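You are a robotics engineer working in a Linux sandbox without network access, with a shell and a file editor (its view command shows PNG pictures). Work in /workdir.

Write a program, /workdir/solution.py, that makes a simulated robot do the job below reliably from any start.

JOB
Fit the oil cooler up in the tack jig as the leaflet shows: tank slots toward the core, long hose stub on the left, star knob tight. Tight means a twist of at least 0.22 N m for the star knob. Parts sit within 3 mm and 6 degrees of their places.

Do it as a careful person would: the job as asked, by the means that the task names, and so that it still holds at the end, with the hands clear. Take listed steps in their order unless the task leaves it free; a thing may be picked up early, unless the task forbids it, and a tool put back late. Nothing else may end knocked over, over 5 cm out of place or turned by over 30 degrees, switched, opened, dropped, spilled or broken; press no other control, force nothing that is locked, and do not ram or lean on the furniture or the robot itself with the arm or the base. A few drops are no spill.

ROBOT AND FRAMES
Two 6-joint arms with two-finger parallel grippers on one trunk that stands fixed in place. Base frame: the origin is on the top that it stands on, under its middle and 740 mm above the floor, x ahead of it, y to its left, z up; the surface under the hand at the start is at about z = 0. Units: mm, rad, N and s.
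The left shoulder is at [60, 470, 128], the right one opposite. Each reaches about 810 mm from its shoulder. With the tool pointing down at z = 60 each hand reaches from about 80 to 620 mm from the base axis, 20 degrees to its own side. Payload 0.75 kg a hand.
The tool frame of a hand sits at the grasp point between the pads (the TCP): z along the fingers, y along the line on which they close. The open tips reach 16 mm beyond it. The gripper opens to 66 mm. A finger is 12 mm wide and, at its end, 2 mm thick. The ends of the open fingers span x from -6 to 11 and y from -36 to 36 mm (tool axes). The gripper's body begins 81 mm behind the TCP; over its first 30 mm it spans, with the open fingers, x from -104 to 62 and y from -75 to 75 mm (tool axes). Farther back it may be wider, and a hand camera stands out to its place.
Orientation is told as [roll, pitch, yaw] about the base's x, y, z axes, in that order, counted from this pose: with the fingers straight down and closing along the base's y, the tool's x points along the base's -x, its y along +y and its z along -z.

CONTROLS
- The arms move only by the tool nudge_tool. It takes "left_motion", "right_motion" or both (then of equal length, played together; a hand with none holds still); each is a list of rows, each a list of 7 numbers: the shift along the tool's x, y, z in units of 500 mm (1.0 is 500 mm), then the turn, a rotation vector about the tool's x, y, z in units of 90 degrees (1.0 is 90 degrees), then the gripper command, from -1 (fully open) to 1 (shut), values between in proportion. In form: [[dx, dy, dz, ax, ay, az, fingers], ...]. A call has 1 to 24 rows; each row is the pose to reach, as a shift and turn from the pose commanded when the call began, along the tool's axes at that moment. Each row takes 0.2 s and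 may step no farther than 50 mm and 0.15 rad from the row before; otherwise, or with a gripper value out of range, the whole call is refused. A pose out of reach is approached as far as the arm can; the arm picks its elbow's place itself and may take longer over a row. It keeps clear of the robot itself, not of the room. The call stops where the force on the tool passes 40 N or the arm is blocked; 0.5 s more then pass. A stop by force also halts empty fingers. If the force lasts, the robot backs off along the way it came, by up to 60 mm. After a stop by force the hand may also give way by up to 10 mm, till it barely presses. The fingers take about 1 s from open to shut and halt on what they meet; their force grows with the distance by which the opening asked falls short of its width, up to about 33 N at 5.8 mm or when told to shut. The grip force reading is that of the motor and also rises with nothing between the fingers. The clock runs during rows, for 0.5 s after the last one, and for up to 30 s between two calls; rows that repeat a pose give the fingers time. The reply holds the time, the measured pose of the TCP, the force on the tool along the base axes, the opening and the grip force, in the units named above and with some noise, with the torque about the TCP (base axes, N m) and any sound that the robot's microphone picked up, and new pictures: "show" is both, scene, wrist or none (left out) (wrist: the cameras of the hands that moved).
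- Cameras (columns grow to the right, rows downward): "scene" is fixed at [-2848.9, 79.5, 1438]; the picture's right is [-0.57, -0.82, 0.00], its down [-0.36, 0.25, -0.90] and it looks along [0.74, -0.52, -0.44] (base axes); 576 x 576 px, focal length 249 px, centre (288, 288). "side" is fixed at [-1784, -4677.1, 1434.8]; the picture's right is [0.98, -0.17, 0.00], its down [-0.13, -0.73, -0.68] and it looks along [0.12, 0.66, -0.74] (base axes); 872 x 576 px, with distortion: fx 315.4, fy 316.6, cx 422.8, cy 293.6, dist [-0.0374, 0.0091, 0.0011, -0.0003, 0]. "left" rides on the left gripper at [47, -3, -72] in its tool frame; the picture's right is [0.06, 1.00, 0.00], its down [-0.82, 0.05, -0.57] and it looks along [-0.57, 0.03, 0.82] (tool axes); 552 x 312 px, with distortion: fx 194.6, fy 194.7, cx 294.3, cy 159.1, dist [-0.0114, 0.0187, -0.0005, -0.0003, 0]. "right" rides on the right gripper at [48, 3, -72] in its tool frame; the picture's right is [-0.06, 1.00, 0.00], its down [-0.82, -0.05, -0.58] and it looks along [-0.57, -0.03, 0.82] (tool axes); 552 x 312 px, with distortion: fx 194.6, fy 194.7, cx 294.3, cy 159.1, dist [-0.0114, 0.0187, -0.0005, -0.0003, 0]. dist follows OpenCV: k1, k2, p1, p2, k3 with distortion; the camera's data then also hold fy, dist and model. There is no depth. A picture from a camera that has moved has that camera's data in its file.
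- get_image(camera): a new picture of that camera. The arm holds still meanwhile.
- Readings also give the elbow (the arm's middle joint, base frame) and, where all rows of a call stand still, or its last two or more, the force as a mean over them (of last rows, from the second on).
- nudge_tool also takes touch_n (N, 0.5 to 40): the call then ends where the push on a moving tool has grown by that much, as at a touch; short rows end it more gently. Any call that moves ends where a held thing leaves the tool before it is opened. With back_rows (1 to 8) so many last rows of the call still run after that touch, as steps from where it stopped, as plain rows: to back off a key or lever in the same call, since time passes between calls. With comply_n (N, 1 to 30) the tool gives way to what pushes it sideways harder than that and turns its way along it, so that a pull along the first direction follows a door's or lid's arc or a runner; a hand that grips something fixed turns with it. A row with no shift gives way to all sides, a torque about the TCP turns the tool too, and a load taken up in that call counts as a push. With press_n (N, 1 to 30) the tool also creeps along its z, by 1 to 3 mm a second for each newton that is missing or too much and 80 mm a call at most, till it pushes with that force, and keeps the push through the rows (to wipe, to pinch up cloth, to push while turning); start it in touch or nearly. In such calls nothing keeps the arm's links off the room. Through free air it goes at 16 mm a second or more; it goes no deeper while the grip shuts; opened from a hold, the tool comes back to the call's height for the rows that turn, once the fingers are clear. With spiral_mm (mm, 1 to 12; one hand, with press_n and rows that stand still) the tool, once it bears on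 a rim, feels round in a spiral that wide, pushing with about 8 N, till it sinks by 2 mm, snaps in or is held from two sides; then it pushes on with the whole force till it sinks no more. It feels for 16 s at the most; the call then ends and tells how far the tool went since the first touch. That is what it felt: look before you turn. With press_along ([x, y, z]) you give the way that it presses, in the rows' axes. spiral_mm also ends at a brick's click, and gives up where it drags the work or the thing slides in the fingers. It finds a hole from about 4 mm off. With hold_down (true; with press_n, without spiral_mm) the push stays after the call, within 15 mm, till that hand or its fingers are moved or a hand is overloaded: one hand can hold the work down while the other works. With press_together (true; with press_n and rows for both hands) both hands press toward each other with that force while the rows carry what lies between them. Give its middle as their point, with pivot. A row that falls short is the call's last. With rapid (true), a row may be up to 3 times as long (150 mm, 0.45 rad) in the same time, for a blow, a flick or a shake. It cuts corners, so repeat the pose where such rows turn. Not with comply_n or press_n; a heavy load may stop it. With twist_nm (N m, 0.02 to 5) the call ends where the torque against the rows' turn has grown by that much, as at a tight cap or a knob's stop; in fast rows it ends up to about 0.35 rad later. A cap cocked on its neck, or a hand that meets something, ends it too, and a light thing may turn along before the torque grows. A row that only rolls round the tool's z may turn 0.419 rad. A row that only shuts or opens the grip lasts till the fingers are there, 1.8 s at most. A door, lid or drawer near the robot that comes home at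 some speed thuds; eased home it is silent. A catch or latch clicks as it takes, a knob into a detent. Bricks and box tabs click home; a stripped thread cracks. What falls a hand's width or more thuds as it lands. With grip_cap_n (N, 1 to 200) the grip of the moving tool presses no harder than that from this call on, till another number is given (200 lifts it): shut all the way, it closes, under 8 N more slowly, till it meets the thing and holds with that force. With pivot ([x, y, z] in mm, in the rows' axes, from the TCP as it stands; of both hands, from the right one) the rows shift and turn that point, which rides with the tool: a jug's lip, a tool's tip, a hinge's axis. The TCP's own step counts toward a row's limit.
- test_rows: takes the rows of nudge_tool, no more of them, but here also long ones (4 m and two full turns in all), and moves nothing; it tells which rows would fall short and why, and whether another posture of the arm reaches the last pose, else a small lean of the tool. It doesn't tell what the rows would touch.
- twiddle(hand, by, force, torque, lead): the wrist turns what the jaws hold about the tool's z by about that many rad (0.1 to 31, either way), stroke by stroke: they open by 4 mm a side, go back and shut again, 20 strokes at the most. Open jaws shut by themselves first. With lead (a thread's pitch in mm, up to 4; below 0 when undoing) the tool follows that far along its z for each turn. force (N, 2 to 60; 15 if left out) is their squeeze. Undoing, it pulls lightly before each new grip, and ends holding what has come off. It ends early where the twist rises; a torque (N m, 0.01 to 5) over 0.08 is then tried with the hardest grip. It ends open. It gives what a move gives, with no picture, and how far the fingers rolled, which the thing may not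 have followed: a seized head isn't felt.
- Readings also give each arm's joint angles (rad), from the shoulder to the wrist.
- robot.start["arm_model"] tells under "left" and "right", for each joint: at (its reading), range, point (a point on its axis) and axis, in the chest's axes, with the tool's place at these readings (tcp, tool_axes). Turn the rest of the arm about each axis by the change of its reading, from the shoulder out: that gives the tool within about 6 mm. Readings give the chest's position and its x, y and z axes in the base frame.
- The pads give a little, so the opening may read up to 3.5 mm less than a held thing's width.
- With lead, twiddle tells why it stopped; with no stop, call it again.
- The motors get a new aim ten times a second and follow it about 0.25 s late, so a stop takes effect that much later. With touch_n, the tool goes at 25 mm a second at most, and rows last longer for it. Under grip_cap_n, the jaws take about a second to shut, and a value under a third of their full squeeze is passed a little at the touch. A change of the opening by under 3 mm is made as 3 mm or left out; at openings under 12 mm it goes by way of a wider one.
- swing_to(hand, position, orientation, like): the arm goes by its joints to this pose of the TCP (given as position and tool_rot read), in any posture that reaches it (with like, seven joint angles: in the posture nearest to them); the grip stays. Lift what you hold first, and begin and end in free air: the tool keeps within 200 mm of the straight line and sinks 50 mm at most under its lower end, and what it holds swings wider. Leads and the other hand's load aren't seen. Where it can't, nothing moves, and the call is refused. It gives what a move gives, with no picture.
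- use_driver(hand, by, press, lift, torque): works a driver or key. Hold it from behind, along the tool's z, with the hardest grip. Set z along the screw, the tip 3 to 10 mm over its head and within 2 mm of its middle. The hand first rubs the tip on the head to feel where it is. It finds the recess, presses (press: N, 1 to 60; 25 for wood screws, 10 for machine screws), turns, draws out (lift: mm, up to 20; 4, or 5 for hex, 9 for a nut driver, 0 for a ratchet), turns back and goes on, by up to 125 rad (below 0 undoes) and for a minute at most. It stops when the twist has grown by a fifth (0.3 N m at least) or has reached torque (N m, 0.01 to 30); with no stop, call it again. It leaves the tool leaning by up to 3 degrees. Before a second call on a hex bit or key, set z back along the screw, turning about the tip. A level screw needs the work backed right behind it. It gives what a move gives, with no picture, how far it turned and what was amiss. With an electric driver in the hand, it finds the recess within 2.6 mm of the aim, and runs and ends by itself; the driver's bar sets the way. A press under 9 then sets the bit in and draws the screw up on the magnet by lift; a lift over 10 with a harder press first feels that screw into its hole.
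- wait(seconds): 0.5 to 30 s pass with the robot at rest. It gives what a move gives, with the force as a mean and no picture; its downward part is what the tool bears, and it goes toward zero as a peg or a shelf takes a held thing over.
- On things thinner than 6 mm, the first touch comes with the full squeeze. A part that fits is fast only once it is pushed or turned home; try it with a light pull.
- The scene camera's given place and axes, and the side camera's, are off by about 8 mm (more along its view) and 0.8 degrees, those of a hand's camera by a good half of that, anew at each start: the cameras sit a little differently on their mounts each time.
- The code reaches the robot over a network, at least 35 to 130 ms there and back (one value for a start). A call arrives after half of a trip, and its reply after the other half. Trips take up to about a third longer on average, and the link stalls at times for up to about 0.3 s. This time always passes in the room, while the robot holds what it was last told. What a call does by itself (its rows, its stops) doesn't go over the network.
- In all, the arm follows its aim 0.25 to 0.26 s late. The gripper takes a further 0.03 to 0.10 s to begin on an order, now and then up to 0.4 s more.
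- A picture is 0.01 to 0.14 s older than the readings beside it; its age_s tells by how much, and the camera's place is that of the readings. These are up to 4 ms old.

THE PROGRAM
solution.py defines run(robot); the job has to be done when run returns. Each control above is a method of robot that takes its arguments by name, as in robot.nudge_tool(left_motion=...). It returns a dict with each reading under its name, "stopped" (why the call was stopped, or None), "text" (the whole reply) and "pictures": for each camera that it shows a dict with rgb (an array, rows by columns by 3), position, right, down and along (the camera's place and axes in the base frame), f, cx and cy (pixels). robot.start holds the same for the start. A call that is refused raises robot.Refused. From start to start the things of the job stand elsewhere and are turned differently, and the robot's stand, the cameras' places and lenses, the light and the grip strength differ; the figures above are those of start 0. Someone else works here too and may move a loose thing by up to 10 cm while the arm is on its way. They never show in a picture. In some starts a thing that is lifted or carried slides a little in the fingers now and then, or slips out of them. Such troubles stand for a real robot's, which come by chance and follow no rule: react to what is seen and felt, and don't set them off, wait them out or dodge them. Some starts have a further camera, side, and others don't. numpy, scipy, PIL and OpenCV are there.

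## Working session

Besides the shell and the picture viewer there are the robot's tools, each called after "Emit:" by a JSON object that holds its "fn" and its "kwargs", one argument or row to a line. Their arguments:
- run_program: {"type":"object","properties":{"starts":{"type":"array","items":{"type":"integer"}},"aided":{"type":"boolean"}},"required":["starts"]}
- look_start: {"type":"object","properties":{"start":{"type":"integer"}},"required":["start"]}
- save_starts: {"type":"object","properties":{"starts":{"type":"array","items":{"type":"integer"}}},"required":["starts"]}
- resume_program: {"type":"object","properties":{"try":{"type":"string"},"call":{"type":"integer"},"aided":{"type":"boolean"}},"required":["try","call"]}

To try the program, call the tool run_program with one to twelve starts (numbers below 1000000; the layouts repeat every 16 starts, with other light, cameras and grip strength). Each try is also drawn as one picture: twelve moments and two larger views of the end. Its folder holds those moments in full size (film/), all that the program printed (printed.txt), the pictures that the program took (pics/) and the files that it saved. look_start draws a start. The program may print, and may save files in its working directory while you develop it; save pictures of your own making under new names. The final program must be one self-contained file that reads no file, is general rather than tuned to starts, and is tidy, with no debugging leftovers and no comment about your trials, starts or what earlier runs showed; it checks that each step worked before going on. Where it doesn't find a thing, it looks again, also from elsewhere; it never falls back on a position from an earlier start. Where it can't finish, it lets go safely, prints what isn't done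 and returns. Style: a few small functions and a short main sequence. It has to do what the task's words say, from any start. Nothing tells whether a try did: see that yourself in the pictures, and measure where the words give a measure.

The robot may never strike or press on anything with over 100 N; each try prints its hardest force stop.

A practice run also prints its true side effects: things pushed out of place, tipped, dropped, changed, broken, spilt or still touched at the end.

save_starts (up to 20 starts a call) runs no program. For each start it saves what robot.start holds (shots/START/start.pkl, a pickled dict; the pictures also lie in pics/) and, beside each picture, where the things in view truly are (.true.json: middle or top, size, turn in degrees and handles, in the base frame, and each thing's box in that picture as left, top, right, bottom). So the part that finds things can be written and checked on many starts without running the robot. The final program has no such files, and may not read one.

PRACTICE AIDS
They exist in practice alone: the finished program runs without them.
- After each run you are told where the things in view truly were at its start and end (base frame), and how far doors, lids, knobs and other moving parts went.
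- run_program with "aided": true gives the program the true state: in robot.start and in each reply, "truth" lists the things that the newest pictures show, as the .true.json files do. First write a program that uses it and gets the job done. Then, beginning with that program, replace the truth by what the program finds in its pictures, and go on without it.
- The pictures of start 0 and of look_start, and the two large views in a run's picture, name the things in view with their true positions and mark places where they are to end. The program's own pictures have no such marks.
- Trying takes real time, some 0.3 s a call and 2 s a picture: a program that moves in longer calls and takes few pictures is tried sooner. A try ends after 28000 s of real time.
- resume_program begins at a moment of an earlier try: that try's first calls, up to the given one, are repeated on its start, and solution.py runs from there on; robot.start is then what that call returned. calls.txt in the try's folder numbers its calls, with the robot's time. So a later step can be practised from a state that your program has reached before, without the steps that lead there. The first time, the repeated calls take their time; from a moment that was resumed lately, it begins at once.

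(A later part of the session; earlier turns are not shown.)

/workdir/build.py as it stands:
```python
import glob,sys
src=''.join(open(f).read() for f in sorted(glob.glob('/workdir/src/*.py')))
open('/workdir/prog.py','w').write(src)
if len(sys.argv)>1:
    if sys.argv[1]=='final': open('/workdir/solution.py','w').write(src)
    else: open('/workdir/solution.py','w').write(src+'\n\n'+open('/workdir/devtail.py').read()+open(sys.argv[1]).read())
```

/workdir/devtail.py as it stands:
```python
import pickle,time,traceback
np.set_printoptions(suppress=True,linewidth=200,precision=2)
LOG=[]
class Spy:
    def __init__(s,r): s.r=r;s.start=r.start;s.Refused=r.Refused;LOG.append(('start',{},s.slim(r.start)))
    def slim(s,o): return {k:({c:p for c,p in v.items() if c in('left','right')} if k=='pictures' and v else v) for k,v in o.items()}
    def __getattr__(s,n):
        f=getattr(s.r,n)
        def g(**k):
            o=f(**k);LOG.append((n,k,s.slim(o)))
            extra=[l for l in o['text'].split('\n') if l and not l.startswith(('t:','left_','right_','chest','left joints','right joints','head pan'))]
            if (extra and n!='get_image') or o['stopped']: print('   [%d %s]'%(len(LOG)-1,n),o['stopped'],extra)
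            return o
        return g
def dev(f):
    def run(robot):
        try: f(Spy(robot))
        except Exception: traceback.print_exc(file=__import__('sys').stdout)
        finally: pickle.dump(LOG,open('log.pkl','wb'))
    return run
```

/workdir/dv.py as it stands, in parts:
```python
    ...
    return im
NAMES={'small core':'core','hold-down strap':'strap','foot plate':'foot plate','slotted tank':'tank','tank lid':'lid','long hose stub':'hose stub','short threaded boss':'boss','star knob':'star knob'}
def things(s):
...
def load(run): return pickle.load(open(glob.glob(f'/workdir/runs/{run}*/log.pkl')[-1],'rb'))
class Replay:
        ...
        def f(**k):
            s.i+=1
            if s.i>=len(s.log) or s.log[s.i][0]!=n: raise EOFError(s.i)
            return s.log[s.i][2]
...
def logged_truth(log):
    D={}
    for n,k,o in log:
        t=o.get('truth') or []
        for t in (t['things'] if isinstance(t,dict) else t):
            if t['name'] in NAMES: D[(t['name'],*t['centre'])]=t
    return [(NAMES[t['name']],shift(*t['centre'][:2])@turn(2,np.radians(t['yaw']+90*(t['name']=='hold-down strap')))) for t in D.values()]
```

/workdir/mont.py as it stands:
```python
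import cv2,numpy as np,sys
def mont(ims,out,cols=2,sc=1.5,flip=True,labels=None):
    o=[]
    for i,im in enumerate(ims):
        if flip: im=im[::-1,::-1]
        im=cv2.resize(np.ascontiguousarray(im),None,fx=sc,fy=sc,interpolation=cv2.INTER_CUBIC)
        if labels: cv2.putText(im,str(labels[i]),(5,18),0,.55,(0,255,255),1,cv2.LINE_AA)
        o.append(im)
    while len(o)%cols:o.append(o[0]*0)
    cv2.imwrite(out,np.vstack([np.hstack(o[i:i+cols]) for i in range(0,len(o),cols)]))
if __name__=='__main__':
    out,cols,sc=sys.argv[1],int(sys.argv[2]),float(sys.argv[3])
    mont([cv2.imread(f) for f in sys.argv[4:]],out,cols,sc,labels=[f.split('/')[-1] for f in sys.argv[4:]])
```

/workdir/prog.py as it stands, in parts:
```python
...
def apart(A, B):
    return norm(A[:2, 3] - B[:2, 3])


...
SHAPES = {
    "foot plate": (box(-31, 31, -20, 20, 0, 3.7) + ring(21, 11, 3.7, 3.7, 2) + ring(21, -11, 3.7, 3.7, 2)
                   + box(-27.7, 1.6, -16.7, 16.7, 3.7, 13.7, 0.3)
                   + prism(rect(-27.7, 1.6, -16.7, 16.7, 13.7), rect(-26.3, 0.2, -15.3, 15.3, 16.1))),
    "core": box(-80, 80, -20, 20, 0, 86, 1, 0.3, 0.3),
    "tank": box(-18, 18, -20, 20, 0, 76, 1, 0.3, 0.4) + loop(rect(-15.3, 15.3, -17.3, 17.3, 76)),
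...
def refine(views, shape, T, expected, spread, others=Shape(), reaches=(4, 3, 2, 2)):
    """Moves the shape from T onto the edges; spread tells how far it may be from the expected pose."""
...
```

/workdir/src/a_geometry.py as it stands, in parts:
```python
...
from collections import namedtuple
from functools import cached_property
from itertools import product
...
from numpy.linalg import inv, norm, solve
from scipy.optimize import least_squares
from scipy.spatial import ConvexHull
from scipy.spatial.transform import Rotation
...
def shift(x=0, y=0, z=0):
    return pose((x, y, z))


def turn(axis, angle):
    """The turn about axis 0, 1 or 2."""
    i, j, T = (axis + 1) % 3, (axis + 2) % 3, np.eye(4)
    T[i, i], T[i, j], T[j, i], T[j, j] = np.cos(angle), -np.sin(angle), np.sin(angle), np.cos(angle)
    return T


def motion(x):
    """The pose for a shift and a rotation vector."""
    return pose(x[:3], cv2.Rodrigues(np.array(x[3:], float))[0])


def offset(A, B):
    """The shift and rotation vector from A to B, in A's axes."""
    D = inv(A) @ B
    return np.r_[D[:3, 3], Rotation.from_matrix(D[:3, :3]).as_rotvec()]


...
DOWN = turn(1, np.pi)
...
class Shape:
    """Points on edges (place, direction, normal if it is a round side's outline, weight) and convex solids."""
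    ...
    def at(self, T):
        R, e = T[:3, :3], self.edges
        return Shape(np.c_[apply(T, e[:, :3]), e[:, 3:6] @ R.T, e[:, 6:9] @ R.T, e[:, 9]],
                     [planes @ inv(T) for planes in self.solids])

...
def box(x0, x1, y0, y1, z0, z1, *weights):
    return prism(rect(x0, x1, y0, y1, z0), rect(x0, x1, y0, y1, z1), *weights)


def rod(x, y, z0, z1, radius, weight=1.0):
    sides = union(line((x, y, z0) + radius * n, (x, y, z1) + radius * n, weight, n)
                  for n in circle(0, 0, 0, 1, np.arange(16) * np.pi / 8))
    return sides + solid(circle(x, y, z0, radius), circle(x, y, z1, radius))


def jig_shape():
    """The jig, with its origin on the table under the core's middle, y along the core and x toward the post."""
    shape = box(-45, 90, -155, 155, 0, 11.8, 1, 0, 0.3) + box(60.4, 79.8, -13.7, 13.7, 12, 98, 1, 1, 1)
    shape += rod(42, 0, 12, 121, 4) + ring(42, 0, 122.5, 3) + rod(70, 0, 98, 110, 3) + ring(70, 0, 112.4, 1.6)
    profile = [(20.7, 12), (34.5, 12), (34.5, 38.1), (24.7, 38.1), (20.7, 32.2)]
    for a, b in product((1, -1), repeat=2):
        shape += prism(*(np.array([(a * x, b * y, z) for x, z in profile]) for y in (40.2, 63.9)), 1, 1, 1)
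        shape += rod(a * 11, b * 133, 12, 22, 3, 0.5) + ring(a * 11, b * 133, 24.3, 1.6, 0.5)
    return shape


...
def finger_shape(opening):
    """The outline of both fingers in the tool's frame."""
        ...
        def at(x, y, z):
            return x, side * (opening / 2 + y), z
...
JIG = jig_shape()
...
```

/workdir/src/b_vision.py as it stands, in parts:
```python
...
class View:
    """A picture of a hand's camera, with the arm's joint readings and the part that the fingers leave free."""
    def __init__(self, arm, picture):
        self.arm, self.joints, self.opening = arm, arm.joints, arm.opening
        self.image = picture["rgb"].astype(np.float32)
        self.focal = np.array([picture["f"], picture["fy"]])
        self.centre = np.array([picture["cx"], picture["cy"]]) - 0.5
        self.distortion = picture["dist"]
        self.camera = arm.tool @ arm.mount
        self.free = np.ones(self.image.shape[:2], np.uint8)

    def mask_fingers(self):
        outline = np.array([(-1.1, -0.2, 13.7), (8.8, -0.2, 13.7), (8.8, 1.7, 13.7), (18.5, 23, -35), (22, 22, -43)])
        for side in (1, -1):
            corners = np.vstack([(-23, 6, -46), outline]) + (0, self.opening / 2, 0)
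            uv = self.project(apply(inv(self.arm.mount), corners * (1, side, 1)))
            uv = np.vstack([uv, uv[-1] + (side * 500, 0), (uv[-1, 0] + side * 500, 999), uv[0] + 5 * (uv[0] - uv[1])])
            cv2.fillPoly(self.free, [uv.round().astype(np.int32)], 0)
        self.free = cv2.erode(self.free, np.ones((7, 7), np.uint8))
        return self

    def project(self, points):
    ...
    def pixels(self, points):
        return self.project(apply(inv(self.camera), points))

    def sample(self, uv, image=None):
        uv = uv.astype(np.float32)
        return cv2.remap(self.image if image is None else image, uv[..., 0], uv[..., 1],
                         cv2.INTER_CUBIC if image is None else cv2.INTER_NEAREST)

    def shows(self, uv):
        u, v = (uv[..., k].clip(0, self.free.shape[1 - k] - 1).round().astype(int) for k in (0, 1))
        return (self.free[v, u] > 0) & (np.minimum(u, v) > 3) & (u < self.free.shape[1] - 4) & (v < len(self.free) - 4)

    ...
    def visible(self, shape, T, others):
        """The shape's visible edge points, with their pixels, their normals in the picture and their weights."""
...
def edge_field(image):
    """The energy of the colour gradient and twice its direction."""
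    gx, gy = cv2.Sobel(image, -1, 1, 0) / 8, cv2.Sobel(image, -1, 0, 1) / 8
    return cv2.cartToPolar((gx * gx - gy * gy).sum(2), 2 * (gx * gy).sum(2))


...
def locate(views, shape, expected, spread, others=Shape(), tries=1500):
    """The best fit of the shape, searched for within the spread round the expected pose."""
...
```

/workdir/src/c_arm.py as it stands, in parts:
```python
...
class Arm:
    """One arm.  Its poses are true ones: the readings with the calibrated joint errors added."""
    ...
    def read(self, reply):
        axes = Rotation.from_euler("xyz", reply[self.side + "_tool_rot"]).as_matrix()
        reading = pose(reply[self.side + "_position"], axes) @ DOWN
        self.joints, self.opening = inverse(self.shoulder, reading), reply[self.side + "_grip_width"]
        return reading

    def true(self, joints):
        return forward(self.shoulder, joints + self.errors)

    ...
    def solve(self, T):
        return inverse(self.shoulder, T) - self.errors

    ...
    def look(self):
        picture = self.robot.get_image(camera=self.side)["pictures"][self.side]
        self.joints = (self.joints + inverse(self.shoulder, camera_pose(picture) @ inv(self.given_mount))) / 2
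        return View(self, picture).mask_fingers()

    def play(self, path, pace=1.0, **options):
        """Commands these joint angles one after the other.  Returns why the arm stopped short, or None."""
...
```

View /workdir/tmp/a.png

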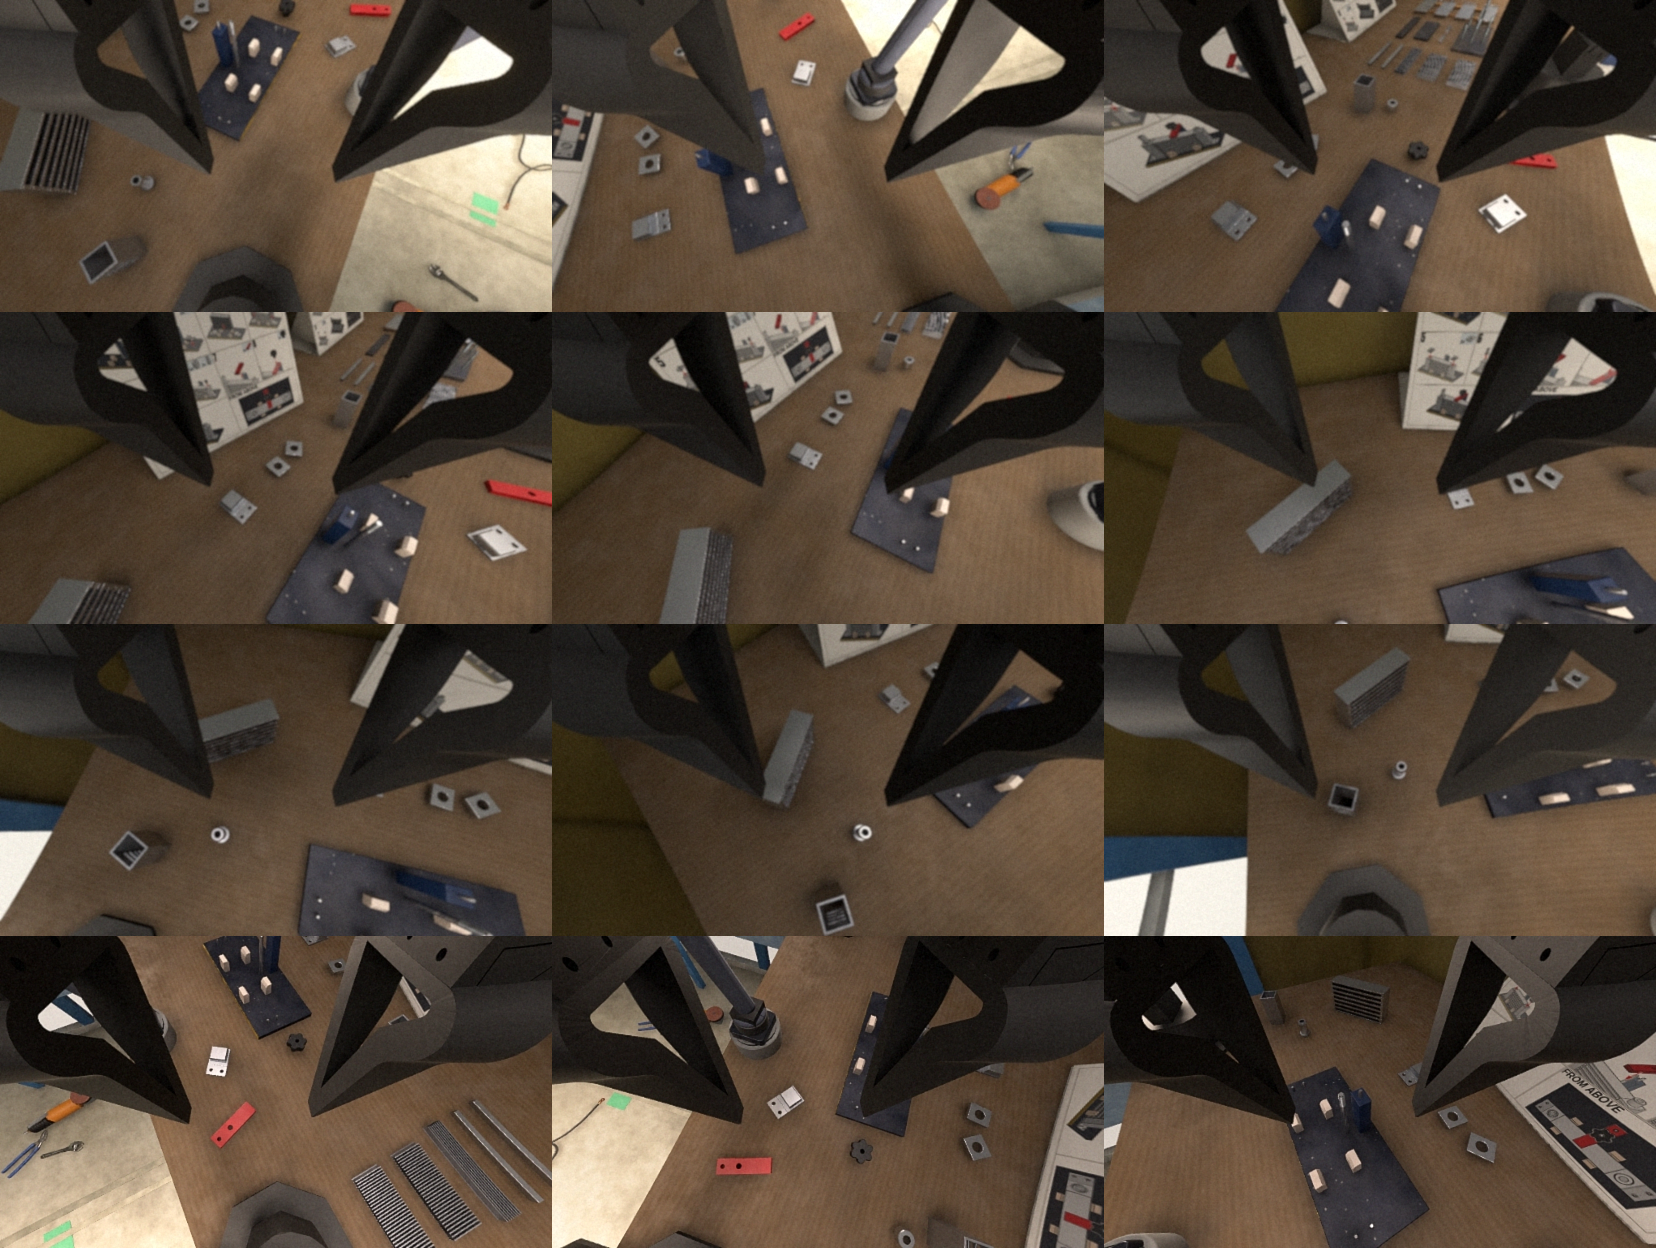

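```bash
cd /workdir; python3 - <<'EOF'
s=open('src/b_vision.py').read()
s=s.replace('''        self.image = picture["rgb"].astype(np.float32)
''','''        self.image = picture["rgb"] * np.float32(100 / max(np.median(picture["rgb"][:120]), 40))
''')
s=s.replace("self.arm, self.joints, self.opening = arm, arm.joints, arm.opening","self.arm, self.joints, self.opening = arm, arm.joints, arm.opening")
s+='''

def sight(view, shape, spread, others=Shape()):
    """The camera's true pose, from a shape whose place in the base frame is known."""
    fit = locate([view], shape.at(inv(view.camera)), view.camera, spread, others, 5000)
    return fit._replace(pose=view.camera @ inv(fit.pose) @ view.camera)


# ---------------------------------------------------------------- searching the table

CELL = 2.0
TABLE_X, TABLE_Y = np.meshgrid(np.arange(-30, 680, CELL), np.arange(-500, 600, CELL), indexing="ij")


def from_above(view, z):
    """The picture as laid on the level plane at height z, and how well it shows each cell."""
    points = np.dstack([TABLE_X, TABLE_Y, np.full_like(TABLE_X, z)]).astype(np.float32)
    uv, rays = view.pixels(points), points - view.camera[:3, 3].astype(np.float32)
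    steepness = -rays[..., 2] / norm(rays, axis=2)
    return view.sample(uv), (view.shows(uv) * (steepness - 0.5).clip(0, 0.3)).astype(np.float32)


def edge_plan(views, z):
    """The edges on which the views agree at height z, as two maps: cosine and sine of twice their direction."""
    total, count = 0, 0.1
    for view in views:
        image, weight = from_above(view, z)
        energy, angle = edge_field(image)
        strength = weight * energy / (energy + 25)
        total, count = total + np.dstack([strength * np.cos(angle), strength * np.sin(angle)]), count + weight
    return cv2.GaussianBlur(total / count[..., None], (0, 0), 0.7)


def candidates(plan, shape, z, yaws, count):
    """The poses on the table at which the shape's edges at height z fit the edge plan best."""
    top, scores = Shape(shape.edges[(abs(shape.edges[:, 2] - z) < 1.5) & (abs(shape.edges[:, 5]) < 0.1)]), []
    half = int(norm(top.edges[:, :2], axis=1).max() / CELL) + 1
    for yaw in yaws:
        edges, kernel = top.at(turn(2, yaw)).edges, np.zeros((2 * half + 1, 2 * half + 1, 2), np.float32)
        angle = 2 * np.arctan2(edges[:, 3], -edges[:, 4])
        np.add.at(kernel, tuple((edges[:, :2] / CELL + half).round().astype(int).T), np.c_[np.cos(angle), -np.sin(angle)] * (-1, 1))
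        scores.append(sum(cv2.filter2D(plan[..., k], -1, kernel[..., k]) for k in (0, 1)) / len(edges))
    best, which = np.max(scores, 0), np.argmax(scores, 0)
    peaks = np.argwhere(best == cv2.dilate(best, np.ones((15, 15))))
    peaks = peaks[np.argsort(-best[tuple(peaks.T)])[:count]]
    return [(best[i, j], shift(TABLE_X[i, j], TABLE_Y[i, j]) @ turn(2, yaws[which[i, j]])) for i, j in peaks]
'''
open('src/b_vision.py','w').write(s)
EOF
cat > src/d_bench.py <<'EOF'


# ---------------------------------------------------------------- what stands on the bench

SURVEY = [(200, -76, 280, 20, 10), (330, -72, 280, 20, -40), (480, -64, 230, 0, 0), (450, -45, 270, 0, -10),
          (400, -36, 270, 10, -30), (420, -25, 270, 10, 10), (350, -30, 270, 20, 40), (330, -12, 280, 20, -30),
          (180, -12, 280, 20, 0)]


def outlook(arm, radius, bearing, z, tilt, yaw):
    """A tool pose round the arm's shoulder; the angles are in degrees."""
    return (shift(*arm.shoulder[:2], z) @ turn(2, arm.sign * np.radians(bearing)) @ shift(radius)
            @ turn(2, arm.sign * np.radians(yaw)) @ turn(1, np.radians(tilt)) @ DOWN)


def root_information(fit, floor):
    """The matrix that weighs a pose's difference from a fit, which is trusted no better than floor."""
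    covariance = inv(fit.information / 4 + np.diag(np.repeat([1e-4, 10.0], 3))) + np.diag(np.repeat(floor, 3) ** 2)
    return np.linalg.cholesky(inv(covariance)).T


class Bench:
    def __init__(self, robot):
        self.arms = [Arm(robot, "left"), Arm(robot, "right")]
        self.jig, self.built = None, JIG
        self.sightings, self.mounts = [], {}

    def survey(self, arm):
        views = []
        for place in SURVEY:
            arm.play([arm.solve(outlook(arm, *place)) + arm.trim] * 3)
            views.append(arm.look())
        return views

    def find_mount(self, arm, views):
        """Where the camera sits on the hand, from the fingers in the mean of the pictures."""
        mean = copy(views[0])
        mean.image, mean.camera = np.mean([view.image for view in views], 0), arm.given_mount
        mean.free = np.ones_like(mean.free)
        for spread in ((4, 4, 9), (2, 2, 4)):
            fit = sight(mean, finger_shape(mean.opening), [*spread, 0.005, 0.005, 0.005])
            mean.camera = fit.pose
        print('mount',arm.side,round(fit.quality,2),offset(arm.given_mount,fit.pose))
        arm.mount, self.mounts[arm] = fit.pose, (fit.pose, root_information(fit, (0.15, 0.001)))
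        for view in views:
            view.update()

    def find_jig(self, views):
        """The jig's pose as one arm's views have it, with each view's true camera pose for that jig."""
        plan = cv2.GaussianBlur(edge_plan(views, 12), (0, 0), 2)
        guesses = candidates(plan, JIG, 12, np.radians(np.arange(0, 360, 3)), 2)
        guesses = [T @ shift(22.5) @ turn(2, flip) @ shift(-22.5) for _, T in guesses for flip in (0, np.pi)]
        best = None
        for T in guesses:
            near = sorted(views, key=lambda view: -view.visible(JIG, T, Shape())[3].sum())[:4]
            fits = [sight(view, JIG.at(T), np.repeat([8, 0.025], 3)) for view in near]
            worth = sum(fit.seen * fit.quality ** 2 for fit in fits)
            print('  jig?',T[:2,3],round(worth),np.array([f.quality for f in fits]))
            if best is None or worth > best[0]:
                best = worth, T, zip(near, fits)
        self.jig = best[1]
        for view, fit in best[2]:
            self.note_sighting(view, fit)

    def note_sighting(self, view, fit):
        if fit.quality > 0.45 and fit.seen > 80:
            self.sightings.append((view.arm, view.joints, inv(self.jig) @ fit.pose, root_information(fit, (0.7, 0.002))))

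    def calibrate(self):
        """Finds the joints' errors, the cameras' mounts and the jig's place that explain all sightings of the jig."""
        jig = self.jig

        def misfit(x):
            self.jig, rest = jig @ motion([*x[:2], 0, 0, 0, x[2]]), [x[:3] / (50, 50, 0.2)]
            for arm, values in zip(self.arms, x[3:].reshape(2, 12)):
                mount, root = self.mounts[arm]
                arm.errors, arm.mount = values[:6], mount @ motion(values[6:])
                rest += [values[:6] / 0.04, root @ values[6:]]
            return np.concatenate(rest + [root @ offset(self.jig @ camera, arm.true(joints) @ arm.mount)
                                          for arm, joints, camera, root in self.sightings])
        start = np.concatenate([np.zeros(3)] + [np.r_[arm.errors, offset(self.mounts[arm][0], arm.mount)] for arm in self.arms])
        r=misfit(least_squares(misfit, start, loss="soft_l1", x_scale="jac", ftol=1e-4).x)
        print('cal',self.jig[:2,3],np.degrees(np.arctan2(self.jig[1,0],self.jig[0,0])).round(2),norm(r[27:].reshape(-1,6),axis=1).round(1),[(a.errors*1000).round() for a in self.arms],[offset(self.mounts[a][0], a.mount)*[1,1,1,1e3,1e3,1e3] for a in self.arms])

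    def get_bearings(self):
        for arm in self.arms:
            arm.play([arm.solve(outlook(arm, *SURVEY[-1])) + arm.trim])
        views = []
        for arm in self.arms:
            own = self.survey(arm)
            self.find_mount(arm, own)
            self.find_jig(own)
            views += own
        self.calibrate()
        self.sightings = []
        for view in views:
            view.update()
            self.note_sighting(view, sight(view, JIG.at(self.jig), np.repeat([2, 0.005], 3)))
        self.calibrate()
        for view in views:
            view.update()
        return views
EOF
python3 - <<'EOF'
s=open('/workdir/src/b_vision.py').read()
s=s.replace('''        self.camera = arm.tool @ arm.mount
        self.free = np.ones(self.image.shape[:2], np.uint8)

    def mask_fingers(self):
''','''        self.update()

    def update(self):
        """Takes the camera's pose and the fingers' place in the picture from the arm's calibration."""
        self.camera = self.arm.true(self.joints) @ self.arm.mount
        self.free = np.ones(self.image.shape[:2], np.uint8)
''').replace('''np.ones((7, 7), np.uint8))
        return self
''','''np.ones((7, 7), np.uint8))
''')
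s=s.replace('''        angle = 2 * np.arctan2(edges[:, 3], -edges[:, 4])
        np.add.at(kernel, tuple((edges[:, :2] / CELL + half).round().astype(int).T), np.c_[np.cos(angle), -np.sin(angle)] * (-1, 1))
''','''        angle = 2 * np.arctan2(-edges[:, 4], edges[:, 3])
        np.add.at(kernel, tuple((edges[:, :2] / CELL + half).round().astype(int).T), np.c_[np.cos(angle), np.sin(angle)])
''')
open('/workdir/src/b_vision.py','w').write(s)
s=open('/workdir/src/c_arm.py').read().replace("View(self, picture).mask_fingers()","View(self, picture)")
open('/workdir/src/c_arm.py','w').write(s)
s=open('/workdir/src/a_geometry.py').read().replace("from functools","from copy import copy\nfrom functools")
open('/workdir/src/a_geometry.py','w').write(s)
EOF
python3 build.py; cat > t3.py <<'EOF'
from dv import *
for run in sys.argv[1:]:
    print('==',run);r=Replay(run);b=Bench(r);t=time.time();V=b.get_bearings();print(time.time()-t)
    for a in b.arms:a.robot=None
    for v in V: v.__dict__.pop('edge_maps',None)
    pickle.dump((b,V,logged_truth(r.log)),open(f'tmp/{run}.pkl','wb'))
EOF
python3 t3.py 009_start15 010_start5
```

```text
== 009_start15
mount left 0.81 [  8.14  -3.91 -11.17   0.     0.    -0.01]
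  jig? [248.  54.] 544 [0.47 0.49 0.49 0.5 ]
  jig? [293.  54.] 176 [0.25 0.27 0.33 0.27]
  jig? [294.  54.] 177 [0.25 0.27 0.33 0.26]
  jig? [249.  54.] 547 [0.47 0.49 0.49 0.5 ]
mount right 0.92 [ -5.18  -2.27 -12.18  -0.    -0.     0.  ]
  jig? [254.  40.] 822 [0.65 0.66 0.71 0.65]
  jig? [299.  40.] 252 [0.37 0.38 0.33 0.39]
  jig? [300.  40.] 247 [0.37 0.36 0.33 0.4 ]
  jig? [255.  40.] 820 [0.65 0.71 0.65 0.66]
cal [254.  40.] 0.0 [12.  18.3 14.4 13.8  6.2  7.3  6.8  4.4] [array([-0., -0., -0., -0., -0.,  0.]), array([-0., -0., -0.,  0., -0., -0.])] [array([ 0.,  0.,  0.,  0.,  0., -0.]), array([ 0., -0.,  0., -0.,  0.,  0.])]
cal [254.  40.] 0.0 [13.2  3.5  5.1  3.7  4.   2.4  6.5  5.4] [array([-0., -0., -0., -0., -0.,  0.]), array([-0., -0.,  0.,  0.,  0., -0.])] [array([ 0., -0.,  0.,  0.,  0., -0.]), array([ 0., -0.,  0., -0.,  0.,  0.])]
30.672244548797607
== 010_start5
mount left 0.92 [ 3.89 -2.78 -2.22 -0.01  0.   -0.  ]
  jig? [244.  46.] 1023 [0.66 0.69 0.66 0.63]
  jig? [289.  46.] 230 [0.25 0.28 0.32 0.42]
  jig? [292.  46.] 198 [0.25 0.28 0.32 0.31]
  jig? [247.  46.] 1033 [0.66 0.69 0.66 0.64]
mount right 0.87 [-5.67 -1.81  0.17  0.   -0.01  0.01]
  jig? [290.  36.] 147 [0.32 0.26 0.28 0.23]
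  jig? [245.  36.] 531 [0.56 0.54 0.58 0.54]
  jig? [246.  36.] 532 [0.56 0.54 0.58 0.54]
  jig? [291.  36.] 153 [0.33 0.25 0.28 0.28]
cal [246.  36.] 0.0 [18.8 22.5 19.3 15.4 21.9 15.5 12.9 12.9] [array([-0.,  0., -0., -0., -0.,  0.]), array([-0., -0., -0.,  0.,  0.,  0.])] [array([ 0., -0.,  0.,  0.,  0., -0.]), array([-0., -0.,  0.,  0., -0.,  0.])]
cal [246.  36.] 0.0 [] [array([-0.,  0., -0., -0., -0.,  0.]), array([-0., -0., -0.,  0.,  0.,  0.])] [array([ 0., -0.,  0.,  0.,  0., -0.]), array([-0., -0.,  0.,  0., -0.,  0.])]
31.05431079864502
```

```bash
cd /workdir; python3 - <<'EOF'
s=open('src/d_bench.py').read()
a=s.index('    def calibrate(self):');b=s.index('    def get_bearings')
s=s[:a]+'''    def calibrate(self):
        """Finds the joints' errors, the cameras' mounts and the jig's place that explain all sightings of the jig."""
        def misfit(x):
            self.jig, priors = shift(*x[:2]) @ turn(2, x[2]), []
            for arm, values in zip(self.arms, x[3:].reshape(2, 12)):
                mount, root = self.mounts[arm]
                arm.errors, arm.mount = values[:6], mount @ motion(values[6:])
                priors += [values[:6] / 0.04, root @ values[6:]]
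            return np.array(priors + [root @ offset(self.jig @ camera, arm.true(joints) @ arm.mount)
                                      for arm, joints, camera, root in self.sightings])

        x = np.r_[self.jig[:2, 3], np.arctan2(self.jig[1, 0], self.jig[0, 0]),
                  np.ravel([[arm.errors, offset(self.mounts[arm][0], arm.mount)] for arm in self.arms])]
        for tolerance in (50, 10, 4, 4):
            error = misfit(x)
            weight = np.repeat(1 / np.hypot(1, norm(error, axis=1) / tolerance), 6)
            slopes = np.array([(misfit(x + step) - error).ravel() / 1e-5 for step in 1e-5 * np.eye(len(x))]).T
            x = x - np.linalg.lstsq(slopes * weight[:, None], error.ravel() * weight, rcond=None)[0]
        r=misfit(x)
        print('cal',self.jig[:2,3],np.degrees(x[2]).round(2),norm(r,axis=1).round(1),[(a.errors*1000).round() for a in self.arms],*[offset(self.mounts[a][0], a.mount)*[1,1,1,1e3,1e3,1e3] for a in self.arms])

'''+s[b:]
s=s.replace('''np.radians(np.arange(0, 360, 3)), 2)
        guesses = [T @ shift(22.5) @ turn(2, flip) @ shift(-22.5) for _, T in guesses for flip in (0, np.pi)]
''','''np.radians(np.arange(0, 360, 4)), 3)
''').replace("for T in guesses","for _, T in guesses").replace("fit.quality > 0.45","fit.quality > 0.38")
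open('src/d_bench.py','w').write(s)
s=open('src/a_geometry.py').read().replace("from scipy.optimize import least_squares\n","")
s=s.replace("box(-45, 90, -155, 155, 0, 11.8, 1, 0, 0.3) + box(60.4, 79.8, -13.7, 13.7, 12, 98, 1, 1, 1)","box(-45, 90, -155, 155, 0, 11.8, 1, 0, 0.3) + box(60.4, 79.8, -13.7, 13.7, 12, 98, 1, 0.5, 0.3)").replace("rod(42, 0, 12, 121, 4)","rod(42, 0, 12, 121, 4, 0.4)")
open('src/a_geometry.py','w').write(s)
EOF
python3 build.py; python3 t3.py 009_start15 010_start5 010_start8 010_start9 010_start17 010_start22 | grep -v 'jig?'
```

```text
== 009_start15
mount left 0.81 [  8.14  -3.91 -11.17   0.     0.    -0.01]
mount right 0.92 [ -5.18  -2.27 -12.18  -0.    -0.     0.  ]
cal [250.58  49.65] -0.16 [0.5 0.4 0.9 0.2 0.7 0.9 2.  1.9 1.  2.1 1.7 1. ] [array([ -3.,   3.,  -5.,   4., -10.,  16.]), array([ -4.,  -5.,  15.,  18., -24.,  -4.])] [-0.5  -0.25  0.   -2.65  4.57 -0.42] [ 0.01 -0.09 -0.   -1.18  0.19  0.19]
cal [250.98  50.24] -0.06 [0.6 0.2 0.8 0.4 1.3 0.6 0.5 0.5 0.5 1.2 0.6 0.3 0.6 1.  1.1 0.6 0.5 0.6 0.7 0.7 0.6] [array([ -2.,  -2.,   1.,   7., -14.,  17.]), array([ -6.,  -3.,  12.,  17., -23.,  -6.])] [-0.29 -0.14  0.01 -1.47  2.49 -0.24] [-0.42 -0.02 -0.03 -0.77  4.11  0.01]
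26.468719005584717
== 010_start5
mount left 0.92 [ 3.89 -2.78 -2.22 -0.01  0.   -0.  ]
mount right 0.87 [-5.67 -1.81  0.17  0.   -0.01  0.01]
cal [248.93  52.43] 0.19 [1.5 0.9 1.5 0.2 1.1 0.4 1.3 1.2 0.9 1.4 2.3 1. ] [array([-7.,  2., -0., 35.,  9., 45.]), array([ -7.,  -0.,   1.,  34., -14.,  46.])] [-0.15 -0.5   0.07 -6.8   1.69  0.  ] [ 0.09 -0.04  0.02 -0.66 -0.79  0.22]
cal [249.76  52.25] 0.22 [1.5 0.5 1.5 0.2 1.  0.8 1.2 0.7 0.3 0.9 1.1 0.7 1.  1.  0.7 0.6 0.5 1.2 0.2 0.2] [array([-7., -0.,  2., 39.,  5., 45.]), array([ -7.,  -3.,   7.,  32., -20.,  47.])] [-0.04 -0.29  0.08 -3.74  0.62  0.15] [-0.11 -0.03  0.   -0.81  1.25  0.27]
24.694305658340454
== 010_start8
mount left 0.87 [ 0.42  0.75  6.72 -0.    0.   -0.01]
mount right 0.89 [ 0.23 -0.92 -3.69  0.   -0.01  0.  ]
cal [251.26  50.27] 0.73 [0.9 0.2 1.3 0.4 1.8 0.6 0.8 0.8 1.  1.4 1.6 1.6] [array([ 21.,  -3.,   6., -29.,   8.,  -7.]), array([  4.,  -1.,   0.,  13., -39.,  29.])] [-0.11 -0.09  0.02 -1.27  1.2  -0.07] [ 0.17 -0.15 -0.02 -2.1  -2.1  -0.02]
cal [251.9  51. ] 0.81 [0.9 0.3 1.4 0.5 1.3 0.5 0.7 0.7 0.8 1.1 0.8 0.2 1.  1.2 1.1 0.8 0.3 0.9 0.5 0.8] [array([ 22.,  -5.,   9., -26.,   6.,  -7.]), array([  7.,  -3.,   5.,  10., -43.,  30.])] [ 0.2  -0.03  0.01 -0.37 -2.33 -0.26] [ 0.13 -0.19  0.02 -2.86 -1.72 -0.02]
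23.92517328262329
== 010_start9
mount left 0.93 [  0.44  -1.09 -10.32   0.     0.     0.  ]
mount right 0.83 [ 1.46 -3.9   1.42  0.01 -0.01 -0.01]
cal [196.76 102.82] 0.11 [1.5 0.7 1.2 0.6 0.6 0.5 0.9 1.6 1.1 1.7 1.2 1.2] [array([-16.,   6.,   4.,  57.,  -6., -11.]), array([ 11.,  10.,  -5.,  -8., -19.,  40.])] [-0.93  0.26  0.01  3.34  8.55 -0.31] [ 0.71  0.13  0.08  2.46 -6.81  0.59]
cal [197.33 103.06] 0.11 [1.7 0.4 1.2 0.6 0.9 0.8 1.8 2.1 0.8 0.9 0.7 0.7 0.7 0.9 1.6 0.8] [array([-17.,   8.,   6.,  62.,  -8., -15.]), array([ 10.,   9.,  -2.,  -8., -23.,  40.])] [-0.18  0.01 -0.01  0.27  0.98 -0.5 ] [ 0.61  0.18  0.08  3.15 -5.77  0.52]
24.032440185546875
== 010_start17
mount left 0.84 [ 4.93  1.94 -0.89  0.    0.   -0.  ]
mount right 0.92 [ -0.14  -0.91 -13.12   0.    -0.    -0.  ]
cal [249.47  48.3 ] -0.06 [1.3 0.3 0.6 0.2 1.  2.  0.8 1.4 0.7 0.7 1.6 0.5] [array([  6.,  -3.,  -1., -24., -11., -46.]), array([-11.,  -4.,   8.,  21.,  -1.,   4.])] [-0.11 -0.17 -0.01 -2.3   1.   -0.29] [-0.23 -0.13  0.01 -1.31  2.08  0.02]
cal [250.31  48.55] -0.11 [1.4 0.2 0.7 0.2 1.3 0.4 1.  1.3 0.6 1.3 0.9 0.3 0.7 1.2 1.1 0.7 0.6 0.5 0.8 0.3 0.6] [array([  5.,  -8.,   5., -19., -17., -47.]), array([-12.,  -2.,   6.,  22.,  -3.,   3.])] [ 0.14  0.04  0.01  0.52 -1.55 -0.31] [-0.08  0.07 -0.06  0.72  0.38 -0.24]
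26.826247930526733
== 010_start22
mount left 0.91 [ -1.23   4.14 -11.25  -0.     0.    -0.01]
mount right 0.9 [ 3.16  0.73  8.98  0.   -0.01  0.01]
cal [246.58  48.93] 0.4 [1.9 0.3 1.1 0.5 1.2 1.1 1.5 1.4 0.7 1.3 1.3 0.9] [array([ 20., -10.,  12., -44.,  11., -57.]), array([ 13.,  -3.,  12., -27.,  -4., -27.])] [-0.06 -0.21  0.04 -2.57  0.57 -0.32] [ 0.03 -0.2   0.03 -2.89 -0.1   0.1 ]
cal [246.98  49.1 ] 0.35 [1.9 0.3 1.1 0.4 1.1 0.6 1.3 1.  1.1 0.8 0.9 0.1 0.3 1.  0.8 0.5 0.4 0.1 1.2 0.4] [array([ 21., -10.,  12., -42.,  11., -56.]), array([ 13.,  -3.,  13., -28.,  -8., -26.])] [ 0.17 -0.15  0.05 -1.77 -1.36 -0.31] [-0.09 -0.11 -0.01 -1.85  1.42  0.22]
29.37588405609131
```

```bash
cd /workdir; cat > t4.py <<'EOF'
from dv import *
K={'core':(86,180,3),'tank':(76,180,8),'hose stub':(44,1,1),'star knob':(27,60,10),'boss':(24,1,1),'foot plate':(3.7,360,6),'lid':(12,180,8),'strap':(10,360,5)}
for run in sys.argv[1:]:
    b,V,Tr=pickle.load(open(f'tmp/{run}.pkl','rb'));print('==',run);ims=[]
    for k,(z,span,step) in K.items():
        t=time.time();plan=edge_plan(V,z);t1=time.time();C=candidates(plan,SHAPES[k],z,np.radians(np.arange(0,span,step)),6);t2=time.time();out=[]
        if k in('tank','foot plate'): ims.append((norm(plan,axis=2)*400).clip(0,255).astype(np.uint8))
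        for s,T in C:
            f=refine(V,SHAPES[k],T,T,[3,3,.1,.001,.001,.1],b.built.at(b.jig))
            d,kk,TT=min(((apart(T,X),n,X) for n,X in Tr),key=lambda a:a[0])
            lab=('OK %.0f %.0f'%(apart(f.pose,TT),(np.degrees(offset(f.pose,TT)[5])+span/2)%span-span/2) if kk==k and d<8 else kk[:4] if d<40 else '-')
            out.append('%.2f/%.2f/%d %s'%(s,f.quality,f.seen,lab))
        print('%-10s'%k,' | '.join(out),'(%.1f %.1f %.1f)'%(t1-t,t2-t1,time.time()-t2))
    mont(ims,'tmp/a.png',2,1.5)
EOF
python3 t4.py 010_start5 010_start9 009_start15
```

```text
== 010_start5
core       0.76/0.52/1120 OK 4 -0 | 0.44/0.23/736 - | 0.40/0.17/743 - | 0.39/0.22/620 - | 0.36/0.32/1168 core | 0.35/0.22/638 - (1.4 2.5 1.5)
tank       0.76/0.52/840 OK 4 -0 | 0.71/0.62/752 OK 3 -0 | 0.39/0.21/128 - | 0.33/0.21/151 - | 0.32/0.17/463 - | 0.31/0.18/712 - (1.3 0.8 1.1)
hose stub  0.72/0.66/260 OK 3 -0 | 0.29/0.24/228 - | 0.29/0.24/243 - | 0.28/0.25/221 - | 0.28/0.23/312 - | 0.28/0.25/255 - (1.2 0.0 0.9)
star knob  0.51/0.40/323 OK 3 -1 | 0.21/0.21/222 lid | 0.19/0.24/243 - | 0.19/0.19/260 foot | 0.19/0.17/323 boss | 0.18/0.18/253 hose (1.1 0.2 0.7)
boss       0.81/0.54/237 OK 4 -0 | 0.40/0.21/169 lid | 0.27/0.25/161 - | 0.26/0.24/192 hose | 0.25/0.18/241 star | 0.25/0.16/200 foot (1.2 0.0 0.7)
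foot plate 0.65/0.54/659 OK 4 -0 | 0.60/0.53/1307 OK 3 -0 | 0.40/0.33/607 - | 0.39/0.33/581 - | 0.34/0.16/550 lid | 0.33/0.23/596 - (1.1 2.6 1.1)
lid        0.74/0.65/289 OK 3 -0 | 0.69/0.40/429 OK 4 0 | 0.47/0.32/348 foot | 0.41/0.29/754 foot | 0.31/0.30/331 foot | 0.29/0.22/318 - (1.3 0.9 0.9)
strap      0.73/0.46/951 OK 4 -0 | 0.45/0.22/595 - | 0.44/0.23/596 - | 0.41/0.19/573 - | 0.40/0.17/593 - | 0.40/0.41/571 - (1.2 3.6 1.0)
== 010_start9
core       0.65/0.56/1000 OK 5 0 | 0.40/0.18/801 - | 0.39/0.19/774 - | 0.39/0.16/825 - | 0.38/0.26/794 - | 0.38/0.17/877 - (1.3 2.9 1.6)
tank       0.71/0.29/1034 OK 3 2 | 0.69/0.50/493 OK 4 -1 | 0.38/0.19/766 - | 0.34/0.17/605 - | 0.30/0.25/570 - | 0.27/0.21/664 - (1.1 0.8 1.2)
hose stub  0.74/0.60/181 OK 4 0 | 0.33/0.23/305 - | 0.32/0.24/263 - | 0.30/0.21/395 - | 0.30/0.19/357 - | 0.30/0.18/316 - (1.3 0.0 0.9)
star knob  0.48/0.36/275 OK 4 0 | 0.23/0.15/225 lid | 0.21/0.14/485 boss | 0.19/0.18/332 foot | 0.19/0.18/80 - | 0.18/0.24/280 - (1.2 0.2 0.7)
boss       0.80/0.40/376 OK 3 0 | 0.32/0.16/182 lid | 0.27/0.26/207 - | 0.25/0.15/212 star | 0.24/0.16/415 lid | 0.24/0.23/30 - (1.2 0.0 0.9)
foot plate 0.68/0.54/845 OK 4 -1 | 0.53/0.42/1162 OK 4 -0 | 0.40/0.38/525 - | 0.38/0.34/568 - | 0.37/0.35/549 - | 0.34/0.21/667 - (1.2 2.5 1.1)
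lid        0.74/0.44/736 OK 5 -0 | 0.71/0.34/334 OK 4 0 | 0.45/0.27/434 foot | 0.36/0.22/689 foot | 0.29/0.25/365 - | 0.27/0.17/367 star (1.3 0.8 0.9)
strap      0.73/0.45/886 OK 3 -1 | 0.43/0.20/597 - | 0.43/0.19/575 - | 0.43/0.17/545 - | 0.43/0.34/615 - | 0.41/0.20/672 - (1.3 3.6 1.0)
== 009_start15
core       0.72/0.43/965 OK 4 0 | 0.47/0.35/681 - | 0.39/0.17/680 - | 0.38/0.33/1037 core | 0.33/0.28/633 - | 0.33/0.21/884 - (1.3 2.8 1.6)
tank       0.73/0.55/899 OK 2 1 | 0.68/0.43/536 OK 3 -1 | 0.34/0.23/152 - | 0.34/0.20/108 - | 0.32/0.19/144 - | 0.31/0.21/676 - (1.1 0.8 1.0)
hose stub  0.67/0.41/235 OK 4 0 | 0.42/0.27/326 boss | 0.33/0.22/251 - | 0.32/0.25/276 - | 0.32/0.21/328 - | 0.27/0.23/294 - (1.2 0.0 0.9)
star knob  0.46/0.46/286 OK 2 -2 | 0.21/0.21/320 boss | 0.18/0.22/78 - | 0.17/0.23/237 hose | 0.16/0.20/284 - | 0.16/0.27/338 - (1.2 0.2 0.9)
boss       0.77/0.56/245 OK 2 -0 | 0.25/0.25/151 - | 0.24/0.21/362 lid | 0.24/0.23/234 - | 0.24/0.32/172 hose | 0.23/0.29/255 - (1.2 0.0 0.8)
foot plate 0.62/0.59/1078 OK 2 0 | 0.51/0.47/962 OK 3 -0 | 0.41/0.35/628 - | 0.40/0.40/577 - | 0.36/0.37/552 - | 0.35/0.35/513 - (1.2 2.3 1.1)
lid        0.74/0.51/620 OK 2 0 | 0.73/0.50/664 OK 3 -0 | 0.38/0.24/599 foot | 0.32/0.27/521 foot | 0.29/0.26/614 foot | 0.29/0.18/438 boss (1.1 0.8 1.1)
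strap      0.73/0.58/773 OK 3 0 | 0.42/0.16/594 - | 0.41/0.44/583 - | 0.40/0.27/607 - | 0.35/0.29/593 - | 0.35/0.32/602 - (1.1 3.4 1.1)
```

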